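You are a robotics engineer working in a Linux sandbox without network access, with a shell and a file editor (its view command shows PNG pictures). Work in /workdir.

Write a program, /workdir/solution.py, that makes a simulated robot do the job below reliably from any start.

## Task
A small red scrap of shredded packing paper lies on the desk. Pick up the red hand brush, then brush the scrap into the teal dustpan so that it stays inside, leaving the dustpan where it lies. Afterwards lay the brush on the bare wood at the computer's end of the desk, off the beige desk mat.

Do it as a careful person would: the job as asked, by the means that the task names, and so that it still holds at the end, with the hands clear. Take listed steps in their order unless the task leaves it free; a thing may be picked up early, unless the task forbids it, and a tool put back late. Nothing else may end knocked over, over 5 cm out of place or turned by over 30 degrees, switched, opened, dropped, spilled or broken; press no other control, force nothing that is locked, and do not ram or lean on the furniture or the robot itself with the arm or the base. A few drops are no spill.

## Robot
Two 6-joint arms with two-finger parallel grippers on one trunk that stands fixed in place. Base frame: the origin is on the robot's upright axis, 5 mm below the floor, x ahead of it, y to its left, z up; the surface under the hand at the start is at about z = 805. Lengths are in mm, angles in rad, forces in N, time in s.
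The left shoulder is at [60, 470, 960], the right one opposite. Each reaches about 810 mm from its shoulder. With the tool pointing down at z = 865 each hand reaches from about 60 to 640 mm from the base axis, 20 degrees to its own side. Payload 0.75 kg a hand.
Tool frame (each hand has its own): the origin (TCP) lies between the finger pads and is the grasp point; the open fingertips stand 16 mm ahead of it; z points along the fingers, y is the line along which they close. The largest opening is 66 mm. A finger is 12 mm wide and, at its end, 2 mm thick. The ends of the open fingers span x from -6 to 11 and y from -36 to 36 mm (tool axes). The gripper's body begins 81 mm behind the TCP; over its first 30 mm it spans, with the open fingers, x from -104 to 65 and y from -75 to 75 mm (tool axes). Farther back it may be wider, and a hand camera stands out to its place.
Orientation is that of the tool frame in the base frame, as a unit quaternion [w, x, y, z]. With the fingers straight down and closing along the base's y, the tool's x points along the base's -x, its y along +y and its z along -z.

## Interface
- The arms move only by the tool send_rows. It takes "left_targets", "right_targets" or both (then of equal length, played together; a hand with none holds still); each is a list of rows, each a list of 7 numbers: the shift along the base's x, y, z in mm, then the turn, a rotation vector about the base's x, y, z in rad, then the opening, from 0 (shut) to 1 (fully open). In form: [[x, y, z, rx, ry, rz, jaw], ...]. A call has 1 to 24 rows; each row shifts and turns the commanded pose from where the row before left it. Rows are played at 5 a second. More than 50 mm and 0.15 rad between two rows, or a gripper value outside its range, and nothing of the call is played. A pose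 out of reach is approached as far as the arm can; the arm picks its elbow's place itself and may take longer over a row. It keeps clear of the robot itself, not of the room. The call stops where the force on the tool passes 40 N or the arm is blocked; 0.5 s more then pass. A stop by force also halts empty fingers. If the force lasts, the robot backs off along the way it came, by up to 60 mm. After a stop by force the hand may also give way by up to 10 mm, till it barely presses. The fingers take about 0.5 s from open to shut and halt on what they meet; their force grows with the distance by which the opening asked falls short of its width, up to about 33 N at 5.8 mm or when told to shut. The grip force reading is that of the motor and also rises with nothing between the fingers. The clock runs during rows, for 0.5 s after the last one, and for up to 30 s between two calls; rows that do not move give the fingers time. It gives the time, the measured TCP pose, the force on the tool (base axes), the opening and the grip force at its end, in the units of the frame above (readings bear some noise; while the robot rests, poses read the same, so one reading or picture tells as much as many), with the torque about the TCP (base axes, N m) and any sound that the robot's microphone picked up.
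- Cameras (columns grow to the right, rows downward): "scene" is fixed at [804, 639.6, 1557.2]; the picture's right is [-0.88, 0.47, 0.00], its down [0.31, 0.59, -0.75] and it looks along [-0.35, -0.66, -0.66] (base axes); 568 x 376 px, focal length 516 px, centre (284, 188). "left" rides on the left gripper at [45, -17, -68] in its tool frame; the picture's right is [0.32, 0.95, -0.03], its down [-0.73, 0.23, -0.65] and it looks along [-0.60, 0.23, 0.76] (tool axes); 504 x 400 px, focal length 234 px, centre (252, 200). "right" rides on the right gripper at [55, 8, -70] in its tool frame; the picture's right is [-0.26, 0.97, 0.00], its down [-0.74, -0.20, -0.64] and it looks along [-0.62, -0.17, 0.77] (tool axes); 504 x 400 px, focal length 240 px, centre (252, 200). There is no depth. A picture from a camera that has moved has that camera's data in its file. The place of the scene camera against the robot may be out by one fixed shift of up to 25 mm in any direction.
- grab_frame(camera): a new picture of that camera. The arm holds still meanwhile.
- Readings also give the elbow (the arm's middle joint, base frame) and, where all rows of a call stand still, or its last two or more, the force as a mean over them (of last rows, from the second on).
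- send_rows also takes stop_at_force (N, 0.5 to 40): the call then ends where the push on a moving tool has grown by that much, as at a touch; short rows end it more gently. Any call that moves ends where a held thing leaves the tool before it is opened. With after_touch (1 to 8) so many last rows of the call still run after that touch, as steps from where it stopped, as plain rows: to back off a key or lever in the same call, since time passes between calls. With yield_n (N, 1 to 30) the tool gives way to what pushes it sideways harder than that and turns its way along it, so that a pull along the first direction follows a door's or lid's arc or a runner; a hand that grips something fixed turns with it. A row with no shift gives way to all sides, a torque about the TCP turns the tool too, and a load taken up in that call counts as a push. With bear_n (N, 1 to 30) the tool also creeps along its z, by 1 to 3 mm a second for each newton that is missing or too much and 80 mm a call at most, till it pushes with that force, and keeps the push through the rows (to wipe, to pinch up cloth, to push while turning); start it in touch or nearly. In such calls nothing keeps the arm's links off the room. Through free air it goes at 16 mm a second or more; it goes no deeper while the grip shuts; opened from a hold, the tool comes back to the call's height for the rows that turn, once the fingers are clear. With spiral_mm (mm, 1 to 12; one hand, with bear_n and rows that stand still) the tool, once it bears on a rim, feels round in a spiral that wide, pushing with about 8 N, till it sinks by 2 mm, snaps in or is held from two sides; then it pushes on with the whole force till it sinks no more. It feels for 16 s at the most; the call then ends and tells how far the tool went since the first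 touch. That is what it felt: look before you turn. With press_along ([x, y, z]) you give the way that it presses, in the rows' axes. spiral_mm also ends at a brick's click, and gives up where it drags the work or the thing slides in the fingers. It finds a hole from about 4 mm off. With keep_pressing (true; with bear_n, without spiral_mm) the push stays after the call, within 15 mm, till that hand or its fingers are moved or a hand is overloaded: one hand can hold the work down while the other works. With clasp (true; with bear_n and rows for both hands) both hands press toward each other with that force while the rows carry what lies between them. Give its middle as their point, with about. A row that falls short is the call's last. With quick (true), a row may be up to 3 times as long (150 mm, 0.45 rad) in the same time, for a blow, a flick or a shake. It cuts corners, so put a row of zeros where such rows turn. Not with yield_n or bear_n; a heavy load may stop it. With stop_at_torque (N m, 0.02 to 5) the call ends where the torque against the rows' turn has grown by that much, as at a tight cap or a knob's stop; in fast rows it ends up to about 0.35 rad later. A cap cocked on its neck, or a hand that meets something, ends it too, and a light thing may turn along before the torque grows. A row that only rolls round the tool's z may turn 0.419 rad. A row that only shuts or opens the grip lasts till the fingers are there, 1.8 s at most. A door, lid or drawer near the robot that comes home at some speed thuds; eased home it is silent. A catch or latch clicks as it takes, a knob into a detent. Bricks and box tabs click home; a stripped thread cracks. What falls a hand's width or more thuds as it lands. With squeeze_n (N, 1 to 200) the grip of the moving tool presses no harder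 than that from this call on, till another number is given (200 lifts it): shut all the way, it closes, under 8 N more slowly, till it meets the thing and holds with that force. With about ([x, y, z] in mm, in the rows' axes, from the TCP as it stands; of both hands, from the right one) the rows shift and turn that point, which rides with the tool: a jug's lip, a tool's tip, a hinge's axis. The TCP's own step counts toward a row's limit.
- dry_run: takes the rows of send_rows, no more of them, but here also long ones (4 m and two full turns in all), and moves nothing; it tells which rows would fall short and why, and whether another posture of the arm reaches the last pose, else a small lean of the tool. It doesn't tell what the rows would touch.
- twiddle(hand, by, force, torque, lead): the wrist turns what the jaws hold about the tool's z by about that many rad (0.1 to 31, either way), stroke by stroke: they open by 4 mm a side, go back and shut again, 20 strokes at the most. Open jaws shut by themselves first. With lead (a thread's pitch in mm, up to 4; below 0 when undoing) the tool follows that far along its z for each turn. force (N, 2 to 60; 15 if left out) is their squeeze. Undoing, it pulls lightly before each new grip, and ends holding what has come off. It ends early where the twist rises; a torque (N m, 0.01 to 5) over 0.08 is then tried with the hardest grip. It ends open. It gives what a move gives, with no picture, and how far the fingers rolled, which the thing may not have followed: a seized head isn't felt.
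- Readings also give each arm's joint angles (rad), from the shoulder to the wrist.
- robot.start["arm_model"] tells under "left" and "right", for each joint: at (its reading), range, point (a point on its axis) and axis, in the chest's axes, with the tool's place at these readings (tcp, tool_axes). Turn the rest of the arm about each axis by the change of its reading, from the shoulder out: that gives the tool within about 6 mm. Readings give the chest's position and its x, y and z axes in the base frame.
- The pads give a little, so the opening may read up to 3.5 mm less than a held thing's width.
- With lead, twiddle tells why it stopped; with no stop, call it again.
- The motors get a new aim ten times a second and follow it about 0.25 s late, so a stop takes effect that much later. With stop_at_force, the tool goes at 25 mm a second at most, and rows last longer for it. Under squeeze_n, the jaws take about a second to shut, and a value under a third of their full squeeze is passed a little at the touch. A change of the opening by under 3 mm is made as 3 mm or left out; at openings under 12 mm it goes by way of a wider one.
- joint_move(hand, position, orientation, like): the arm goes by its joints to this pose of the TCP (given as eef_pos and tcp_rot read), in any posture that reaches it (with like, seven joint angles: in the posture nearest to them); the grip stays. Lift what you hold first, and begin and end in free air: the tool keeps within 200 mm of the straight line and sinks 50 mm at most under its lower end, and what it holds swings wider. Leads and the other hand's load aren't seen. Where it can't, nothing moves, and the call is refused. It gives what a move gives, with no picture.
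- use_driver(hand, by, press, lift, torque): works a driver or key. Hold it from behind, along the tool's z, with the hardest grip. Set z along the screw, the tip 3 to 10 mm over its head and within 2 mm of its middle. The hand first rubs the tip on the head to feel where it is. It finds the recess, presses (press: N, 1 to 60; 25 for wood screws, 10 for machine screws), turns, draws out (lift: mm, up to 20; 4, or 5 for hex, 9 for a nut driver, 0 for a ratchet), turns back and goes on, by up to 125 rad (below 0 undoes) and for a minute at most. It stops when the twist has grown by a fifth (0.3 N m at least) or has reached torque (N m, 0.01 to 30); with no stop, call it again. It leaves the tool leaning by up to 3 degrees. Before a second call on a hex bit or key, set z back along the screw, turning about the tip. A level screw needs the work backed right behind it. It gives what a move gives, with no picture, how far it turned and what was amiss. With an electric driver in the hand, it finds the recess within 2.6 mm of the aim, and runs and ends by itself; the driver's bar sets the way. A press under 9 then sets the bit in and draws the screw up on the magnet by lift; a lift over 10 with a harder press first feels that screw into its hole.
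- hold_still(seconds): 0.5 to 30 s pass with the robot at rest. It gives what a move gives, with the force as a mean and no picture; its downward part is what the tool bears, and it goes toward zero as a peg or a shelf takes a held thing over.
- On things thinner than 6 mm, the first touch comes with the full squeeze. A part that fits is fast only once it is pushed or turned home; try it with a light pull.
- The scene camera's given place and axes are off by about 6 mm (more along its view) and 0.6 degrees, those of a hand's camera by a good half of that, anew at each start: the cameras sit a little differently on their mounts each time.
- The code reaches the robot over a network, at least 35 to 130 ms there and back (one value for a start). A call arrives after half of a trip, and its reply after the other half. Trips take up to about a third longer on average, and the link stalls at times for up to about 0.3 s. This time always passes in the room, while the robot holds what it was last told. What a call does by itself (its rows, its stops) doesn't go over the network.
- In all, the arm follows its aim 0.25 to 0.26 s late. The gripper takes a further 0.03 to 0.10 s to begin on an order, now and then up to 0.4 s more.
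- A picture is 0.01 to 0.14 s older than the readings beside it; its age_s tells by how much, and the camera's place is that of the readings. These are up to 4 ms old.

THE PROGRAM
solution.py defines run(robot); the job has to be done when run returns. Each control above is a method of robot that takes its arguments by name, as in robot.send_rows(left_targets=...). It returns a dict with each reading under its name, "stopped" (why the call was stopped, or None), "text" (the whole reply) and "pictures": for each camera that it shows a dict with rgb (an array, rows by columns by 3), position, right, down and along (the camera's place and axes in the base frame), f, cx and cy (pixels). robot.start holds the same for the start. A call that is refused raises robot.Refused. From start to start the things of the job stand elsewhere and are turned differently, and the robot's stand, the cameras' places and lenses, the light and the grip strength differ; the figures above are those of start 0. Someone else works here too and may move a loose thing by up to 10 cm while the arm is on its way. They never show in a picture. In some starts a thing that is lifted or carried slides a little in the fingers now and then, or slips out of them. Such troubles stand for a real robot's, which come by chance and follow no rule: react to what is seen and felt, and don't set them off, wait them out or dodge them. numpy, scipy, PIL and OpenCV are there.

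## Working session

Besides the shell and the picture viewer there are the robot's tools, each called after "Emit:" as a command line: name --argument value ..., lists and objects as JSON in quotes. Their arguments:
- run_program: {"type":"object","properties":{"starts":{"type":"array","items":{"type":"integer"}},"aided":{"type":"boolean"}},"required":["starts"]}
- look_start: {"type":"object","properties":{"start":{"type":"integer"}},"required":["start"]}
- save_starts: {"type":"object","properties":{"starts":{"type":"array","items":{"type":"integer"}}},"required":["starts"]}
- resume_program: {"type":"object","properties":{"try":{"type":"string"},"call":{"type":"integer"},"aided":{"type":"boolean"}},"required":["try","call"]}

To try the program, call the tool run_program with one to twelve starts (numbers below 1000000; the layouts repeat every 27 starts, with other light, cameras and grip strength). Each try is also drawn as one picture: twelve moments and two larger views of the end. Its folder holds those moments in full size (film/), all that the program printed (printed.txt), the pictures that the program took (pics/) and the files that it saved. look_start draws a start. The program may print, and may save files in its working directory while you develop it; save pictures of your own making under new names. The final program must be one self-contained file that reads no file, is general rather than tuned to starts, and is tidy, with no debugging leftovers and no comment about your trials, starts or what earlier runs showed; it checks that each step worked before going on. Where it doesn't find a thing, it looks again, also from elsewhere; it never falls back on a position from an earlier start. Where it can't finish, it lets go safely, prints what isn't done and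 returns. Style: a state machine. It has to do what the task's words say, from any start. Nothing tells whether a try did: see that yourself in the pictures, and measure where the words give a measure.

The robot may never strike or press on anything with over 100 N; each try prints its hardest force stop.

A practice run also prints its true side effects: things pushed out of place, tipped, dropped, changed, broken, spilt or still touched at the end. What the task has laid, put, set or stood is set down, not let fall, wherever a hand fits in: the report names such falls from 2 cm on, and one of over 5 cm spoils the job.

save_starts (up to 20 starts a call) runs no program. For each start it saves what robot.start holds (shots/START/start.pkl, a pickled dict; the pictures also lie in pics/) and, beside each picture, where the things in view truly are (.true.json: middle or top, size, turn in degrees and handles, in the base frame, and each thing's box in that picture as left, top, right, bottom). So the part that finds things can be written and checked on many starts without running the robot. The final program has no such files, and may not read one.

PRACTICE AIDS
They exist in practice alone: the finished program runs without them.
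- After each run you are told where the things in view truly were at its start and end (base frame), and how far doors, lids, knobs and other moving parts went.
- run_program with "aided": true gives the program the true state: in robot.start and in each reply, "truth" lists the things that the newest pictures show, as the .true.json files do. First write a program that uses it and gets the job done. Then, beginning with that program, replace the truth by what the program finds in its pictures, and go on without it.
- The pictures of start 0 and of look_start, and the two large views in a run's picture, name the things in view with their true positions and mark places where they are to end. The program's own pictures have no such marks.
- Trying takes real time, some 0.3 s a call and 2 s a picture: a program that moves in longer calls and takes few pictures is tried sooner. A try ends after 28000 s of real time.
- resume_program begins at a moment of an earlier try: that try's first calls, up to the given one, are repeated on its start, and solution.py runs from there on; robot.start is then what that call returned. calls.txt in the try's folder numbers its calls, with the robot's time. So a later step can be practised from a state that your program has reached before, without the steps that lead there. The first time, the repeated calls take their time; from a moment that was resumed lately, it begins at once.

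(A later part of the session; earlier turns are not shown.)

```bash
cd /workdir && cat src/40_plan.py
```

```text
# ---------------------------------------------------------------- plans

# A stance of the held brush is (x, y, heading, pitch, lean), with x and y those of its tip.
# A style of stroke is (bearing from the heading at its start and at its end, pitch, lean,
# how far the scrap is to lie ahead of the tip, run-up, follow-through, risk). The scrap is
# pushed by the side of the bristles, pushed by their front, or drawn along under them.
STYLES = np.array(
    [(side * first, side * last, pitch, -side * 22, ahead, 24, -10, risk + pitch_risk + max(88 - first, 0) * pitch / 130)
     for side in (1, -1)
     for first, last, risk in ((66, 66, 0.6), (77, 77, 0), (88, 88, 0), (100, 100, 0), (112, 112, 0.5), (112, 88, 0.3),
                               (124, 100, 1.0))
     for pitch, ahead, pitch_risk in ((2.5, -20, 0.2), (4, -27, 0), (6.5, -20, 0.1), (10, -16, 0.4), (14, -13, 1.0),
                                      (17, -11, 2.5))]
    + [(angle, angle, pitch, 0, 0, 16, -6, risk + pitch_risk)
       for angle, risk in ((-22, 1.6), (-15, 0.8), (-8, 0.6), (0, 0.5), (8, 0.6), (15, 0.8), (22, 1.6))
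       for pitch, pitch_risk in ((12, 0), (18, 0.5))]
    + [(angle, angle, 22, 0, -12, 32, 0, 0.9 + abs(angle - 180) / 25) for angle in (155, 167, 180, 193, 205)])

BRISTLES = np.array([(x, y, 0) for x in (0, -8, -16, -24, -33, -43, -54, -66, -79, -93, -107, -121, -135, -150)
                     for y in (-13, 13)] + [(0, -4, 0), (0, 4, 0)], float)
STOCK = np.array([(x, side * y, z) for x, y, z in ((2, 13, 45), (2, 13, 60), (-20, 16, 45), (-45, 17, 45), (-75, 17, 45))
                  for side in (-1, 1)], float)
SPINE = np.array([(x, 0, z) for x in range(0, -280, -15) for z in (15, 50)], float)
GRIPPER = np.array([(x, side * y, z) for x, y, z in ((65, 55, -81), (-104, 75, -111)) for side in (-1, 1)], float)
BULK = np.array([(0, 0, -20, 45), (0, 0, -110, 85), (-115, 0, -115, 60), (0, 0, -200, 60)], float)   # balls round a hand
TILTS = np.arange(-10, 71, 10.0)

# The places, in the dustpan's frame, from one to another of which the scrap is swept.
STATIONS = np.array([(depth, side * across) for depth in (-75, -48, -32, -22, -15, 24, 70, 95, 115, 180, 255, 300, 380)
                     for across in (8, 24, 45, 70, 92, 146, 160, 178) for side in (-1, 1)], float)


def hazard(room):
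    """What little room costs, counted in strokes."""
    return 4 * np.exp(-np.maximum(room, -8) / 4) + np.maximum(-8 - room, 0)


def between(start, end, step):
    """Points from one to another, at most a step apart in each coordinate."""
    return np.linspace(start, end, int(np.max(np.abs(np.subtract(end, start)) / step)) + 2)


def aimed(rotation, mount, spot, height, column=0.0, row=-0.35):
    """Tool poses at a height over a spot that put it at a place in the picture, given in focal lengths."""
    sight = np.stack(np.broadcast_arrays(column, row, 1.0), -1) @ mount[:3, :3].T
    lens, ray = rotation @ mount[:3, 3], (rotation @ sight[..., None])[..., 0]
    return frame(rotation, spot + ray * ((height + lens[..., 2]) / np.minimum(ray[..., 2], -0.1))[..., None] - lens)


def pushed_lie(lie, heading, sideways, distance):
    """The scrap's bearing after a push. It turns to lie along the bristles, unless their side clamps it end on."""
    push = heading + 90 * sideways
    off = wrap(2 * (lie - push)) / 2
    turned = 2 * np.degrees(np.arctan(np.clip(np.tan(np.radians(off / 2)) * np.exp(distance / 17), -1, 1)))
    return push + np.where(sideways & (np.abs(off) < 35), off, turned)


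@dataclass
class Stroke:
    scrap: np.ndarray
    target: np.ndarray
    lie: float      # the bearing in which it leaves the scrap
    style: int
    start: np.ndarray
    end: np.ndarray


class Planner:
    """Finds strokes that lead the scrap into the dustpan, and ways for the brush between them."""

    REACH = 578     # from shoulder to wrist; a straighter arm reads its friction as a collision
    FREE_MAT = 105  # farther onto the mat stands the mouse
    DEPTH = 115     # to which the scrap is swept into the dustpan

    def __init__(self, world):
        self.world = world
        self.failures = []

    def placed(self, place, angles, points):
        """Points of the brush at stances, with their heights over the desk."""
        tip = np.concatenate([place, self.world.floor(place)[..., None]], -1)
        return tip[..., None, :] + points @ np.swapaxes(attitude(*np.moveaxis(angles, -1, 0)), -1, -2)

    def hand_risks(self, place, angles):
        """The risk to the hand at stances, for each tilt that it can take about the hinge."""
        world = self.world
        tcp = self.placed(place, angles, world["grip"][None, :3])
        axes = attitude(angles[..., :1], -TILTS, angles[..., 2:]) @ DOWN
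        corners = tcp[..., None, :] + GRIPPER @ np.swapaxes(axes, -1, -2)
        wrist = tcp + [0, 0, world.desk] - Arm.WRIST * axes[..., 2] - world.arms["left"].shoulder
        low = corners[..., :2, :]
        under = (low[..., 2] - 17, world.plate_room(low) - 35, pan_room(world.in_pan(low), low[..., 2]) - 20,
                 np.maximum(world.mat.room(low) + self.FREE_MAT, low[..., 2] - 50))
        rooms = (self.REACH - length(wrist), (length(wrist[..., :2]) - 170) / 2, np.min(under, (0, -1)),
                 world.plate_room(tcp) - 40, world.shelf.room(corners).min(-1))
        return sum(map(hazard, rooms)) + ((TILTS - 20) / 80) ** 2

    def hand(self, stance):
        """The pose of the left tool that gives the brush a stance."""
        risks = self.hand_risks(stance[:2], stance[2:])
        tilt = np.average(TILTS, weights=np.exp((risks.min() - risks) / 0.05))
        rotation = attitude(*stance[2:]) @ self.world.skew().T @ attitude(0, -stance[3] - tilt) @ DOWN
        return raised(frame(rotation, self.placed(stance[:2], stance[2:], self.world["grip"][None, :3])[0]), self.world.desk)

    def risk(self, place, angles):
        """The risk of stances: to strike something, to leave the desk or to be out of reach."""
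        world = self.world
        body = self.placed(place, angles, np.vstack([BRISTLES, STOCK]))
        depth, across = np.moveaxis(world.in_pan(place), -1, 0)
        # The bristles bend only sideways, so end on they would catch the lip and shove the dustpan.
        lip = np.maximum(np.maximum(np.abs(depth) - 8, np.abs(across) - 130),
                         np.abs(wrap(angles[..., 0] - world["pan"][2])) - 42)
        give = 12 * np.sin(np.radians(angles[..., :1])) ** 2 * (np.arange(body.shape[-2]) < len(BRISTLES))
        rooms = (pan_room(world.in_pan(body), body[..., 2] + 3).min(-1) - 4, (world.box_room(body) + give).min(-1), lip,
                 world.front.room(place) - 14, world.end.room(place) - 14, world.plate_room(body).min(-1) - 6,
                 np.maximum(world.mat.room(body) + self.FREE_MAT, 2 * (body[..., 2] - 40)).min(-1))
        return sum(map(hazard, rooms)) + self.hand_risks(place, angles).min(-1)

    def heel_room(self, places, angles):
        """How high the rear bristles stay over the dustpan's ramp."""
        bristles = self.placed(places, angles, BRISTLES[10:28:2] * [1, 0, 0])
        return (bristles[..., 2] - pan_floor(self.world.in_pan(bristles))).min(-1)

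    def stroke_risk(self, places, angles):
        """The risk of rows of stances, with that of the heel resting on the dustpan and lifting the tip."""
        return self.risk(places, angles).max(0) + 4 * (self.heel_room(places, angles) < -4.5).mean(0)

    def scrap_costs(self, start, ends):
        """What straight ways for the scrap cost, the brush aside."""
        world = self.world
        points, distance = np.linspace(start, ends, 60)[2:], length(ends - start)
        local = world.in_pan(points)
        rooms = (pan_room(local, 0) - 14, world.front.room(points) - 22, world.end.room(points) - 22,
                 world.mat.room(points) - 15, world.box_room(points) - 18)
        slant = wrap(bearing((ends - start).T) - world["pan"][2])
        cost = 1 + distance / 400 + sum(map(hazard, rooms)).max(0) + crosses_lip(local[0], local[-1]) * (slant / 60) ** 2
        return np.where((distance > 18) & (distance < 300), cost, np.inf)

    def strokes(self, scrap, targets):
        """The best strokes to the targets. Gives the target, whether the scrap will lie badly, the cost and the stroke."""
        world = self.world
        distance, course = length(targets - scrap.place), bearing((targets - scrap.place).T)
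        headings = wrap(course[:, None] - STYLES[:, 0])
        target, style = np.nonzero((headings > -115) & (headings < 30))
        first, last, pitch, lean, ahead, run_up, through, cost = STYLES[style].T
        heading, way, distance = headings[target, style], direction(course[target]), distance[target]
        angles = np.linspace(np.c_[heading, pitch, lean], np.c_[heading + first - last, pitch, lean], 14)
        progress = np.linspace(-run_up - scrap.extent(way), distance + through, 14)
        places = scrap.place + way * progress[..., None] - ahead[:, None] * direction(angles[..., 0])
        stances = np.concatenate([places, angles], -1)
        drift = np.tan(np.radians(np.maximum(np.abs(first) - 15, 0) * (np.abs(first) < 45))) * distance
        end_on = (lean == 0) & (scrap.extent(direction(heading + 90)) < 8)
        cost = cost * (0.6 + distance / 250) + (drift / 8) ** 2 + 1.5 * end_on

        # The lip is a small step, over which a low brush rolls the scrap. If the brush crosses it heel
        # first, it has to lie nearly along the lip, and the scrap has to lead with one end.
        before, after = world.in_pan(scrap.place), world.in_pan(targets[target])
        inward = wrap(heading - world["pan"][2])

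        def lie_after(travel):
            lie = pushed_lie(bearing(scrap.half), heading, lean != 0, travel)
            slant = np.sign(inward) * (lie - world["pan"][2] - 90) % 180
            return lie, (np.abs(inward) > 90) & ((slant < 14) | (slant > 128))

        badly = lie_after(np.maximum(-before[0] - scrap.extent(direction(world["pan"][2])), 0))[1]
        skew = np.maximum(np.abs(inward) - 90, 0)
        cost += crosses_lip(before, after) * (0.4 * np.maximum(pitch - 4, 0) + pitch * skew / 70 + 4 * (lean == 0)
                                              + np.maximum(skew - 25, 0) ** 2 / 60 + 3 * badly)
        for place, failure in self.failures:
            if length(place - scrap.place) < 30:
                unlike = length((angles[0] - failure.start[2:]) / [20, 10, 20]) + np.abs(STYLES[failure.style, 0] - first) / 40
                cost += 1.5 * np.exp(-unlike)
        lie, badly = lie_after(distance)
        outcome = 2 * target + (badly & (after[:, 0] < 0) & (np.abs(after[:, 1]) < 110))
        at_ends = cost + self.risk(places[[0, -1]], angles[[0, -1]]).max(0)
        order = np.lexsort((at_ends, outcome))
        promising = order[np.arange(len(order)) - np.searchsorted(outcome[order], outcome[order]) < 12]
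        total = np.full(len(cost), np.inf)
        total[promising] = cost[promising] + self.stroke_risk(places[:, promising], angles[:, promising])
        for kind in np.unique(outcome):
            best = np.where(outcome == kind, total, np.inf).argmin()
            stroke = Stroke(scrap.place, targets[kind // 2], lie[best], style[best], *stances[[0, -1], best])
            yield kind // 2, kind % 2, total[best], stroke

    def route(self, scrap):
        """The cheapest chain of strokes that ends in the dustpan, with its cost."""
        nodes, (depth, across) = self.world.from_pan(STATIONS), STATIONS.T
        goals = (depth > 80) & (depth <= self.DEPTH) & (np.abs(across) < 80)
        shallow = goals * ((self.DEPTH - depth) / 40 + (across / 130) ** 2)
        ways = np.array([self.scrap_costs(start, nodes) + shallow for start in [*nodes, scrap.place]])
        to_go = np.where(goals, 0, np.inf)
        for _ in range(8):
            to_go = np.minimum(to_go, (ways[:-1] + 0.8 + to_go).min(1))
        settled, queue, count = np.zeros((len(nodes), 2), bool), [(0, 0, 0, -1, 0, [])], itertools.count(1)
        while queue:
            _, _, cost, node, badly, chain = heapq.heappop(queue)
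            if chain:
                if goals[node]:
                    return cost, chain
                if settled[node, :badly + 1].any():
                    continue
                settled[node, badly] = True
                scrap = Scrap(nodes[node], 12 * direction(chain[-1].lie))
            outlook = np.where(settled[:, 0], np.inf, ways[node] + to_go)
            useful = np.flatnonzero(outlook < outlook.min() + 7)
            for k, badly, risk, stroke in self.strokes(scrap, nodes[useful]) if len(useful) else ():
                total = cost + ways[node, useful[k]] + risk
                heapq.heappush(queue, (total + to_go[useful[k]], next(count), total, useful[k], badly, chain + [stroke]))
        raise Trouble("no stroke leads into the dustpan")

    def straightening(self, start):
        """Upright stances before a stroke in which bent front bristles spring straight: on the heel, or to and fro."""
        upright = np.r_[start[:4], 0]
        drawn_back = upright - np.r_[14 * direction(start[2]), 0, 0, 0]
        for stances in ([np.r_[start[:3], -1, 0]], [drawn_back, upright] * 3, [upright]):
            if self.risk(stances[0][:2], stances[0][2:]) < self.risk(start[:2], start[2:]) + 1.5 and \
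                    self.heel_room(stances[0][:2], stances[0][2:]) > -4:
                return stances
        return []

    def legs(self, stroke, shift):
        """The stances of a stroke whose start is shifted, in legs that are short just past the lip."""
        stances = between(stroke.start + shift, stroke.end, 16)
        before, after = self.world.in_pan(np.array([stroke.scrap, stroke.target]))
        if not crosses_lip(before, after):
            return [stances[:1], stances[1:]]
        depths = self.world.in_pan(stances - stroke.end + np.r_[stroke.target, 0, 0, 0])[:, 0]
        halts = np.flatnonzero((depths > 8) & (depths < 60)) + 1
        return [leg for leg in np.split(stances, [1, *halts]) if len(leg)]

    def withdrawal(self, stroke):
        """The stances after a stroke that free the scrap and then draw the tip back to let the camera see it."""
        end = stroke.end
        back, heelward = (np.r_[direction(way), 0, 0, 0] for way in (bearing(stroke.scrap - stroke.target), end[2] + 180))
        options = []
        for distance, retreat, steeper, share in itertools.product((22, 32, 45, 60), (0, 50 * bool(end[4])), (0, 6, 14), (-1.25, 0, 1)):
            free = np.r_[end[:3], end[3] + steeper, share * end[4]] + distance * back
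            stances = np.vstack([np.linspace(end, free, 3)[1], np.linspace(free, free + retreat * heelward, 4)])
            risks = self.risk(stances[:, :2], stances[:, 2:]) + self.hooks(stances[:, :2], stances[:, 2:])
            options.append((risks.mean() + risks[-1] + 0.4 * share + steeper / 50 + 12 / distance + max(80 - distance - retreat, 0) / 15,
                            stances[[1, -1]]))
        return min(options, key=lambda option: option[0])[1]

    def hooks(self, place, angles):
        """Whether the bristles may hook behind the top of the ramp: steep ones do, unless they lean toward the lip."""
        heading, pitch, lean = np.moveaxis(angles, -1, 0)
        depth, across = np.moveaxis(self.world.in_pan(place), -1, 0)
        outward = lean * np.sin(np.radians(self.world["pan"][2] - heading))
        steep = (depth > 0) & (depth < 65) & (np.abs(across) < 122) & (pitch > 6) & (outward < 19)
        return steep | (self.heel_room(place, angles) < 1)

    def drag_risk(self, place, angles, scrap):
        """The risk of stances on the way from one stroke to the next."""
        world = self.world
        bristles = self.placed(place, angles, BRISTLES)
        scrap_room = np.maximum(length(bristles[..., :2] - scrap.place) - 16, 3 * (bristles[..., 2] - 12)).min(-1)
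        return (3 * self.risk(place, angles) + hazard(scrap_room / 2) + 3 * self.hooks(place, angles) + np.abs(angles[..., 1]) / 200
                + np.maximum(5 - world.mat.room(place), 0) / 20 + np.maximum(80 - world.front.room(place), 0) / 100)

    def transfer(self, start, goal, scrap):
        """Stances that drag the brush from one to another, round the scrap and the dustpan's walls."""
        world = self.world
        corners = np.array([start[:2], goal[:2], world.from_pan([0, 0])]) - goal[:2]
        xs, ys = (goal[k] + 10 * np.arange(corners[:, k].min() // 10 - 8, corners[:, k].max() // 10 + 10) for k in (0, 1))
        headings = np.arange(goal[2] % 10 - 120, 30, 10)
        places = np.stack(np.meshgrid(xs, ys, indexing="ij"), -1)
        outward = 28 * np.sign(np.sin(np.radians(world["pan"][2] - start[2])))
        layers = [(max(start[3], 4), start[4]), goal[3:], (5, 0), (14, 0), (26, 0), (14, outward), (26, outward)]
        angles = np.array([[(heading, *layer) for layer in layers] for heading in headings])
        cost = np.stack([self.drag_risk(places[:, :, None], fan, scrap) for fan in angles], 2)
        node, last = ((*(np.abs(ticks - value).argmin() for ticks, value in zip((xs, ys, headings), stance)), layer)
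                      for layer, stance in enumerate((start, goal)))
        steps = 0.25 * length((np.stack(np.indices((3, 3, 3)), -1) - 1) * [1, 1, 1.5])
        switch = 0.8
        to_go = np.full(cost.shape, np.inf)
        to_go[last] = 0
        for _ in range(300):
            stepped = ndimage.grey_erosion(to_go, structure=-steps[..., None], mode="nearest")
            better = cost + np.minimum(stepped, to_go.min(-1, keepdims=True) + switch)
            if not (better < np.minimum(to_go, to_go[node])).any():
                break
            to_go = np.minimum(to_go, better)
        padded, path = np.pad(to_go, 1, constant_values=np.inf)[..., 1:], [start]
        while node != last:
            if len(path) > 300:
                raise Trouble("there is no way for the brush")
            x, y, heading, layer = node
            around = padded[x:x + 3, y:y + 3, heading:heading + 3, layer] + steps
            if around.min() < to_go[x, y, heading].min() + switch:
                node = (*np.add(node[:3], np.unravel_index(around.argmin(), around.shape)) - 1, layer)
            else:
                node = (x, y, heading, to_go[x, y, heading].argmin())
            path.append(np.r_[places[node[:2]], angles[node[2:]]])
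        return [*ndimage.uniform_filter1d(np.array(path), 3, axis=0, mode="nearest")[1:-1], goal]

    def aside(self, stance, suspects, lens):
        """A stance on open wood in which the brush is well out of the lines from a camera to some places."""
        world = self.world
        ticks = np.arange(-240, 241, 20.0)
        places = stance[:2] + np.stack(np.meshgrid(ticks, ticks), -1).reshape(-1, 1, 2)
        angles = np.array([(heading, 0, 0) for heading in np.arange(-100, 21, 10.0)])
        spine = self.placed(places, angles, SPINE[:22:4])[..., None, :2]
        sight = np.linspace(suspects, (suspects + lens[:2]) / 2, 4).reshape(-1, 2)
        rooms = (length(spine - sight).min((-2, -1)) - 40, world.front.room(places) - 80, world.end.room(places) - 80,
                 world.back.room(places) - 80, world.mat.room(places) - 30, pan_room(world.in_pan(places), 0) - 30)
        cost = (3 * self.risk(places, angles) + sum(hazard(room / 3) for room in rooms)
                + length(places - stance[:2]) / 300 + np.abs(angles[:, 0] + 80) / 40)
        place, heading = np.unravel_index(cost.argmin(), cost.shape)
        return np.r_[places[place, 0], angles[heading]]

    def resting_place(self):
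        """The stance on the bare wood in which the brush is best clear of everything."""
        world = self.world
        ticks = np.arange(-330, 331, 10.0)
        places = world.from_pan([105, 0]) + np.stack(np.meshgrid(ticks, ticks), -1).reshape(-1, 1, 2)
        angles = np.array([(heading, 0, 0) for heading in np.arange(-105, 21, 3.0)])
        body = self.placed(places, angles, np.linspace([0, 0, 0], [-278, 0, 0], 12))
        local = world.in_pan(body)
        ramp = length(local - np.clip(local, [0, -122], [200, 122]))
        rooms = (np.minimum(pan_room(local, 0), ramp) - 24, world.mat.room(body) - 40, world.front.room(body) - 35,
                 world.end.room(body) - 45, world.back.room(body) - 40)
        cost = sum(hazard(room.min(-1) / 2) for room in rooms) + self.hand_risks(places, angles).min(-1)
        place, heading = np.unravel_index(cost.argmin(), cost.shape)
        return np.r_[places[place, 0], angles[heading]]

    def viewpoints(self, target, mount, stance, left_tools, shunned):
        """Poses of the right tool from which its camera sees a place, the best first.

        The left tool will pass through the given poses and leave the brush in that stance.
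        The camera keeps away from the shunned places.
        """
        world = self.world
        now, spot = world.tool("right", world.arms["right"].aim), np.r_[target, world.desk]
        heading, pitch, lean, column, row, height = np.random.default_rng(0).uniform(
            [-100, -35, -35, -0.5, -0.6, 215], [75, 40, 35, 0.5, 0.2, 300], (4000, 6)).T
        tools = np.concatenate([[now], aimed(attitude(heading, pitch, lean) @ DOWN, mount, spot, height, column, row)])
        cameras, bulk = tools @ mount, apply(tools, BULK[:, :3])
        lenses, radii = cameras[:, :3, 3], BULK[:, 3]
        brush = self.placed(stance[:2], stance[2:], SPINE) + [0, 0, world.desk]
        left = apply(np.array(left_tools), BULK[:, :3])

        def gap(points, balls):
            return (length(points[..., None, :] - balls) - radii).min(-1)

        wanted = np.vstack([spot, apply(world.pose("pan"), SHAPES["pan"][0][1]), brush[1:20:2]])
        points = apply(np.linalg.inv(cameras), wanted)
        x, y = np.moveaxis(points[..., :2] / np.maximum(points[..., 2:], 10), -1, 0)
        rays = points @ mount[:3, :3].T
        by_fingers = mount[:3, 3] + rays * (9 - mount[0, 3]) / np.minimum(rays[..., :1], -1)
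        margin = np.min([0.95 - np.abs(x), 0.75 - np.abs(y),
                         np.maximum(by_fingers[..., 2] - 25, 2 * (24 - np.abs(by_fingers[..., 1]))) / 150], 0)
        rise = np.arange(8, 200, 8.0)
        sight = spot + rise[:, None] * ((lenses - spot) / (lenses - spot)[:, 2:])[:, None]
        free = np.min([pan_room(world.in_pan(sight), rise), length(sight[:, :12, None] - brush).min((1, 2))[:, None] - 20 + 0 * rise,
                       gap(sight, left[-1])], (0, 2))
        passage = np.linspace(bulk[0], bulk, 5)[1:]
        rooms = (self.REACH - 15 - length(bulk[:, -1] - world.arms["right"].shoulder),
                 (world.end.room(bulk) + 45 - radii).min(1), (world.shelf.room(bulk) - radii).min(1),
                 (gap(passage, left[0]) - radii).min((0, 2)) - 20,
                 np.min([gap(bulk, balls) - radii for balls in left], (0, 2)) - 20)
        cost = 5 * sum(map(hazard, rooms)) + hazard(np.maximum(free / 2, -2)) + hazard(np.maximum(60 * margin[:, 0], -4))
        cost += length(lenses - spot) ** 2 / (lenses - spot)[:, 2] / 200 + 3 * (margin[:, 1:] < 0).mean(1)
        cost[1:] += 0.3 + length(bulk[1:] - bulk[0]).max(1) / 400
        for place in shunned:
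            cost += 4 * np.exp(-length(lenses - place) / 60)
        return tools[cost.argsort()[:30]]
```

```bash
cd /workdir && cat src/50_job.py
```

```text
# ---------------------------------------------------------------- the job

@dataclass
class Grip:
    place: tuple    # of the TCP in the brush's frame
    tilt: float     # of the tool
    widths: tuple   # between which the opening lies when the grip holds


class Job:
    """The state machine. Each state is a method that returns the next one."""

    HEAD = Grip((-105, 0, 55), 10, (30, 40))
    HANDLE = Grip((-253, 0, 64), 25, (16, 26))
    ROUND = [(130, 0), (-70, 0), (-40, -170), (-40, 170), (150, -190), (150, 190), (330, -130), (330, 130)]

    def __init__(self, robot):
        self.robot = robot
        self.arms = {hand: Arm(robot, hand) for hand in ("left", "right")}
        self.left = self.arms["left"]
        self.world = World(self.arms)
        self.planner = Planner(self.world)
        self.views = [View(hand, robot.start["pictures"][hand], self.arms) for hand in self.arms]
        self.mounts = {view.hand: view.mount for view in self.views}
        self.scrap = self.stroke = self.planned_for = None
        self.seen = set()   # since the brush last moved
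        self.lifted = self.swept = self.laid = False
        self.strokes_left, self.troubles_left = 25, 8
        for view in self.views:
            self.world.learn(view)

    # -- moving

    def tool(self, hand):
        return self.world.tool(hand, self.arms[hand].aim)

    def joint_path(self, hand, poses, speed=35):
        """The joint angles, row by row, that lead a tool through poses, or None where they are out of reach."""
        arm, offset = self.arms[hand], self.world[hand]
        pose, joints, path = self.tool(hand), arm.aim + offset, []
        for goal in poses:
            for part in between(np.zeros(6), difference(goal, pose), [speed] * 3 + [max(speed / 400, 0.12)] * 3)[1:]:
                joints, miss = arm.inverse(advance(pose, part), joints)
                if miss > 3:
                    return None
                path.append(joints - offset)
            pose = goal
        return path

    def move(self, hand, poses, speed=35):
        path = self.joint_path(hand, poses, speed)
        if not path:
            raise Trouble(f"a pose is out of the {hand} arm's reach")
        self.arms[hand].follow(path, quick=speed > 48)

    def settle(self, pose, speed=20):
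        """Bring the left tool closely to a pose."""
        for _ in range(4):
            self.move("left", [pose], speed)
            if length(difference(pose, self.world.tool("left", self.left.joints))[:3]) < 3:
                break

    def lift_to(self, height):
        """Raise the left tool to at least a height over the desk."""
        tool = self.tool("left")
        self.move("left", [raised(tool, max(self.world.desk + height - tool[2, 3], 0))], 20)

    def holds(self, grip):
        return grip.widths[0] < self.left.width < grip.widths[1]

    def grasp(self, grip):
        """Close the left hand on the standing brush, looking again on the way down."""
        def pose():
            return self.world.pose("brush") @ frame(attitude(0, -grip.tilt) @ DOWN, grip.place)

        for _ in range(4):
            expected = pose()
            self.move("left", [raised(expected, 70)])
            if "brush" not in self.look("left"):
                raise Trouble("the brush is not where it was")
            if length(difference(pose(), expected)[:3]) < 12:
                break
        self.laid = False
        self.settle(pose())
        self.left.set_jaw(0)
        if not self.holds(grip):
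            raise Trouble("the fingers missed the brush")

    def release(self):
        if self.world.held:
            self.world.reset("brush", [*self.stance()[:3], 0])
            self.world.held = False
        self.left.set_jaw(1)
        self.world.loosen("brush", [8, 8, 3, 1])
        self.lift_to(135)

    def stance(self):
        pose = self.world.held_brush(self.left.aim) if self.world.held else self.world.pose("brush")
        heading, lean, pitch = Rotation.from_matrix(pose[:3, :3]).as_euler("ZXY", degrees=True)
        return np.r_[pose[:2, 3], heading, pitch, lean]

    def drag(self, stances, speed=35):
        step = np.array([60, 60, 12, 12, 12]) * max(speed / 48, 1)
        legs = [between(start, end, step)[1:] for start, end in zip([self.stance(), *stances], stances)]
        self.seen.clear()
        self.move("left", [self.planner.hand(stance) for stance in np.vstack(legs)], speed)
        if not self.holds(self.HANDLE):
            raise Trouble("the brush has slipped")

    def travel(self, goal):
        """Drag the brush to a stance while the right hand keeps out of its way."""
        path = self.planner.transfer(self.stance(), goal, self.scrap)
        self.watch(self.scrap.place, path)
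        self.drag(path)

    def swing_on_heel(self):
        """Press the handle down, which lifts the tip, and swing the tip off whatever lies under it."""
        now = self.stance()
        heel = now[:2] - 150 * direction(now[2])
        swung = min((np.r_[heel + 150 * direction(now[2] + turn), now[2] + turn, 0, 0] for turn in (22, -22)),
                    key=lambda stance: self.planner.risk(stance[:2], stance[2:]))
        self.drag([np.r_[now[:3], -2.5, 0], np.r_[swung[:3], -2.5, 0], np.r_[swung[:3], 5, 0]], 15)

    def stand_brush(self, stance):
        """Ease the brush down onto all its bristles and let go."""
        self.drag([np.r_[stance[:3], -1.5, 0]] * 2, 6)
        self.settle(self.planner.hand(np.r_[stance[:3], 0, 0]), 6)
        self.release()

    # -- looking

    def look(self, hand):
        """Take a picture and learn from it. Gives the things that it shows."""
        self.views.append(View(hand, self.robot.grab_frame(camera=hand)["pictures"][hand], self.arms))
        del self.views[6:-10]
        shown = self.world.learn(self.views[-1])
        self.seen |= shown
        return shown

    def look_at(self, hand, place, heading, height=235):
        """Look at a place of the desk, as steeply as the arm's reach allows."""
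        rotations = attitude(heading, np.arange(10, -40, -2)) @ DOWN
        poses = aimed(rotations, self.mounts[hand], np.r_[place[:2], self.world.desk], height)
        stretch = length(apply(poses, [[0, 0, -Arm.WRIST]])[:, 0] - self.arms[hand].shoulder)
        self.move(hand, [poses[np.maximum(stretch, Planner.REACH - 25).argmin()]])
        return self.look(hand)

    def locate(self, hand, thing):
        """Look over that hand's side of the desk until a thing has been found."""
        side = 1 if hand == "left" else -1
        for ahead, aside, heading in ((460, 130, 0), (420, 220, 10), (520, 170, 20), (400, 120, 30)):
            if thing not in self.world.known:
                self.look_at(hand, [ahead, side * aside], -side * heading, 270)
        if thing not in self.world.known:
            raise Trouble(f"the {thing} is not in sight")

    def watch(self, place, stances=(), shunned=()):
        """Bring the right camera to where it sees a place and is out of the way of the brush's next stances.

        Tells whether the camera has moved.
        """
        tools = [self.tool("left"), *map(self.planner.hand, stances)]
        stance = stances[-1] if len(stances) else self.stance()
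        for pose in self.planner.viewpoints(place, self.mounts["right"], stance, tools, shunned):
            if np.allclose(pose, self.tool("right")):
                return False
            if self.joint_path("right", [pose]):
                self.move("right", [pose])
                return True
        raise Trouble("the right arm reaches no viewpoint")

    def sighting(self, views):
        """The scrap as these pictures best show it, or None."""
        def doubt(scrap):
            astray = min(length(scrap.place - self.scrap.place) / 60, 2) if self.scrap else 0
            return 5 * (not scrap.plain) + abs(length(scrap.half) - 12) / 2 - 3 * scrap.contrast + astray

        return min((scrap for view in views for scrap in self.world.scraps(view)), key=doubt, default=None)

    def glances(self, places):
        """Look at one place after another, and from elsewhere when a place comes up again."""
        tried = []
        for place in places:
            if self.watch(place, shunned=[lens for spot, lens in tried if length(spot - place) < 50]) or not tried:
                self.look("right")
                tried.append((place, self.world.camera(self.views[-1])[:3, 3]))
                yield self.views[-len(tried):]

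    def confirm(self, thing, middle):
        """Make sure that a picture has shown a thing since the brush last moved."""
        glances = self.glances([apply(self.world.pose(thing), [middle, 0, 0])[:2]] * 4)
        while thing not in self.seen:
            if not next(glances, None):
                raise Trouble(f"the {thing} is not where it should be")

    def spot_scrap(self, places):
        """Look at places until the scrap shows plainly. Gives the best sighting, or None."""
        scrap = None
        for views in self.glances(places):
            scrap = self.sighting(views)
            if scrap and scrap.plain:
                break
        return scrap

    def search_scrap(self):
        scrap = self.spot_scrap([place for place in self.world.from_pan(self.ROUND) if self.world.wood_room(place) > -30])
        if not scrap:
            raise Trouble("the scrap is not in sight")
        return scrap

    def suspects(self):
        """Where the last stroke may have left the scrap."""
        origin = self.stroke.scrap if self.stroke else self.scrap.place
        return np.array([self.scrap.place, origin, (origin + self.scrap.place) / 2, self.scrap.place])

    def note(self, scrap):
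        depth, across = self.world.in_pan(scrap.place)
        self.scrap, self.swept = scrap, scrap.plain and (68 if self.swept else 76) < depth < 205 and abs(across) < 98

    # -- states

    def survey(self):
        """Find the brush, the dustpan, the borders of the bare wood and the scrap."""
        world = self.world
        self.locate("left", "brush")
        self.look_at("left", apply(world.pose("brush"), [-140, 0, 0]), -20)
        self.locate("right", "pan")
        middle = world.from_pan([105, 0])
        self.look_at("right", middle + [-130, 60], 45)
        self.look_at("right", middle + [90, 60], 20)
        self.look_at("left", apply(world.pose("brush"), [-60, 0, 0]), -85)
        others = [([-180, 30], 60), ([-100, 0], 20), ([130, 40], 35)]
        while not world.map_desk(self.views):
            if not others:
                raise Trouble("the borders of the bare wood are not in sight")
            offset, heading = others.pop()
            self.look_at("right", middle + offset, heading, 270)
        self.note(self.sighting(self.views) or self.search_scrap())
        return self.pick_up

    def pick_up(self):
        """Lift the brush by its head and stand it clear of the dustpan, ready for the working grip."""
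        self.grasp(self.HEAD)
        brush, tool = self.world.pose("brush"), self.tool("left")
        shift = -brush[:3, 0] * np.clip(self.world.mat.room(brush[:2, 3]) - 55, 0, 40)
        goal = advance(tool, np.r_[shift, 0, 0, 0])
        self.move("left", [raised(tool, 30), raised(goal, 30)], 15)
        self.lifted = self.holds(self.HEAD)
        if not self.lifted:
            raise Trouble("the brush has slipped")
        self.settle(goal, 8)
        self.world["brush"][:2] += shift[:2]
        self.release()
        return self.take_handle

    def take_handle(self):
        """Take the brush by the end of its handle and tip it onto its front bristles."""
        self.grasp(self.HANDLE)
        tcp = (np.linalg.inv(self.world.pose("brush")) @ self.world.tool("left", self.left.joints))[:3, 3]
        self.world.reset("grip", [tcp[0], 0, tcp[2], 0, 0])
        self.world.held = True
        self.drag([np.r_[self.stance()[:3], 10, 0]], 15)
        return self.find_scrap

    def find_scrap(self):
        """See where the scrap lies now."""
        scrap = self.spot_scrap(self.suspects())
        if not (scrap and scrap.plain):
            self.look("left")
            scrap = self.sighting(self.views[-1:])
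        self.confirm("pan", 120)
        self.confirm("brush", -60)
        if not (scrap and scrap.plain):
            return self.peek
        self.note(scrap)
        return self.decide

    def peek(self):
        """Raise the handle and look under the brush."""
        steep = np.r_[self.stance()[:3], 28, 0]
        if self.planner.risk(steep[:2], steep[2:]) > 3:
            return self.uncover
        self.watch(self.scrap.place, [steep])
        self.drag([steep], 20)
        scrap = self.spot_scrap([steep[:2] - 25 * direction(steep[2])] * 2 + [self.world.from_pan([170, 0])])
        if not (scrap and scrap.plain):
            return self.uncover
        self.note(scrap)
        return self.decide

    def uncover(self):
        """Take the brush aside. Look along the last stroke, under the brush, and all round the dustpan."""
        aside = self.planner.aside(self.stance(), self.suspects(), self.tool("right")[:3, 3])
        self.travel(np.r_[aside[:3], 8, 0])
        self.swing_on_heel()
        scrap = self.spot_scrap([*self.suspects(), aside[:2], aside[:2]]) or self.search_scrap()
        self.confirm("pan", 120)
        self.note(scrap)
        return self.decide

    def decide(self):
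        """Judge the last stroke and the grip."""
        if self.stroke and length(self.scrap.place - self.stroke.target) > 25:
            self.planner.failures.append((self.scrap.place, self.stroke))
        self.stroke = None
        self.world.map_desk(self.views)
        self.strokes_left = max(self.strokes_left - 1, 0)
        if self.swept or not self.strokes_left:
            return self.lay_down
        if (np.abs(self.world["grip"][:3] - self.HANDLE.place) > [16, 8, 12]).any():
            return self.regrip
        return self.approach

    def approach(self):
        """Plan the next stroke and bring the brush to its start."""
        self.stroke = stroke = self.planner.route(self.scrap)[1][0]
        self.planned_for = self.world.lip()
        path = self.planner.transfer(self.stance(), stroke.start, self.scrap)
        path += self.planner.straightening(stroke.start)
        self.watch(self.scrap.place, path)
        self.drag(path)
        return self.sweep

    def sweep(self):
        """Look once more, make the stroke if all still lies as planned, and break it off if the dustpan gives way."""
        scrap = self.spot_scrap([self.scrap.place])
        scrap = scrap if scrap and scrap.plain else self.scrap
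        self.confirm("brush", -60)
        shift = np.r_[scrap.place - self.scrap.place, 0, 0, 0]
        if length(shift) > 10 or length(self.world.lip() - self.planned_for).max() > 8:
            self.scrap, self.stroke = scrap, None
            return self.find_scrap
        legs, lip = self.planner.legs(self.stroke, shift), self.world.lip()
        self.watch(self.stroke.target, np.vstack([*legs, self.planner.withdrawal(self.stroke)]))
        self.scrap = Scrap(self.stroke.target, scrap.half)
        self.drag(legs[0])
        for leg in legs[1:]:
            self.drag(leg, 30)
            self.world.loosen("pan", np.array([4, 4, 1]) * (len(legs) > 2))
            self.look("right")
            if length(self.world.lip() - lip).max() > 7:
                self.stroke.end, self.scrap = leg[-1], Scrap(self.stroke.target + (leg[-1] - self.stroke.end)[:2], scrap.half)
                break
        return self.withdraw

    def withdraw(self):
        """Take the brush back off the scrap, unless that is seen to have stayed behind."""
        scrap = self.sighting(self.views[-1:])
        if not scrap and self.world.floor(self.stroke.target):
            scrap = self.spot_scrap([self.stroke.scrap])
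        if scrap and scrap.plain and length(scrap.place - self.stroke.target) > 35:
            self.scrap = scrap
        else:
            self.drag(self.planner.withdrawal(self.stroke), 20)
        return self.find_scrap

    def regrip(self):
        """Stand the brush, which has slid in the fingers, on open wood."""
        aside = self.planner.aside(self.stance(), self.scrap.place[None], self.tool("right")[:3, 3])
        self.travel(np.r_[aside[:3], 3, 0])
        self.stand_brush(aside)
        return self.take_handle

    def lay_down(self):
        """Stand the brush on the bare wood, once a picture has shown the place to be still clear."""
        rest, lip = self.planner.resting_place(), self.world.lip()
        self.travel(np.r_[rest[:3], 3, 0])
        self.confirm("brush", -60)
        self.confirm("pan", 120)
        if length(self.world.lip() - lip).max() > 12:
            raise Trouble("the dustpan has moved")
        self.stand_brush(rest)
        return self.inspect

    def inspect(self):
        """With the hands clear, see that the brush is on the wood and the scrap in the dustpan."""
        seen = self.look("left")
        self.lift_to(205)
        if "brush" not in seen | self.look("left"):
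            raise Trouble("the brush does not stand where it was laid")
        self.laid = self.world.wood_room(apply(self.world.pose("brush"), SPINE)).min() > 12
        self.note(self.spot_scrap([self.scrap.place] * 3) or self.search_scrap())
        if not (self.laid and (self.swept or not self.strokes_left)):
            raise Trouble("the job does not hold yet")
        return None

    def recover(self):
        """After trouble, go on from what the fingers feel and the cameras show."""
        if self.world.held and self.holds(self.HANDLE):
            self.world.loosen("grip", [6, 1, 4, 1, 2])
            self.lift_to(120)
            return self.find_scrap
        self.let_go()
        if not self.scrap:
            return self.survey
        if "brush" not in self.look("left"):
            self.world.known.discard("brush")
            self.watch(self.world.pose("brush")[:2, 3])
            self.look("right")
            self.move("right", [self.arms["right"].home])
            self.locate("left", "brush")
        self.watch(self.scrap.place, [self.stance()])
        return self.take_handle if self.lifted else self.pick_up

    def let_go(self):
        """Lower whatever is still in the fingers to the desk, open them and lift the hand clear."""
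        if self.left.jaw < 1:
            if self.left.width > 8 and self.world.held:
                self.move("left", [self.planner.hand(np.r_[self.stance()[:3], 0, 0])], 10)
            elif self.left.width > 8:
                self.move("left", [raised(self.tool("left"), self.world.desk + 60 - self.tool("left")[2, 3])], 10)
            self.release()
        self.lift_to(190)

    def after_trouble(self):
        """The state that follows a failed one: recover while there is patience, then wind up."""
        self.troubles_left -= 1
        if self.troubles_left > 0:
            return self.recover
        if self.troubles_left == 0 and self.world.held and self.holds(self.HANDLE):
            return self.lay_down
        return self.let_go if self.troubles_left > -3 else None


def run(robot):
    job = Job(robot)
    state = job.survey
    while state:
        try:
            state = state()
        except (Trouble, robot.Refused) as trouble:
            print(f"Trouble in {state.__name__}: {trouble}")
            state = job.after_trouble()
    if not job.swept:
        print("Not done: the scrap is not in the dustpan.")
    if not job.laid:
        print("Not done: the brush has not been seen to lie on the bare wood.")
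```

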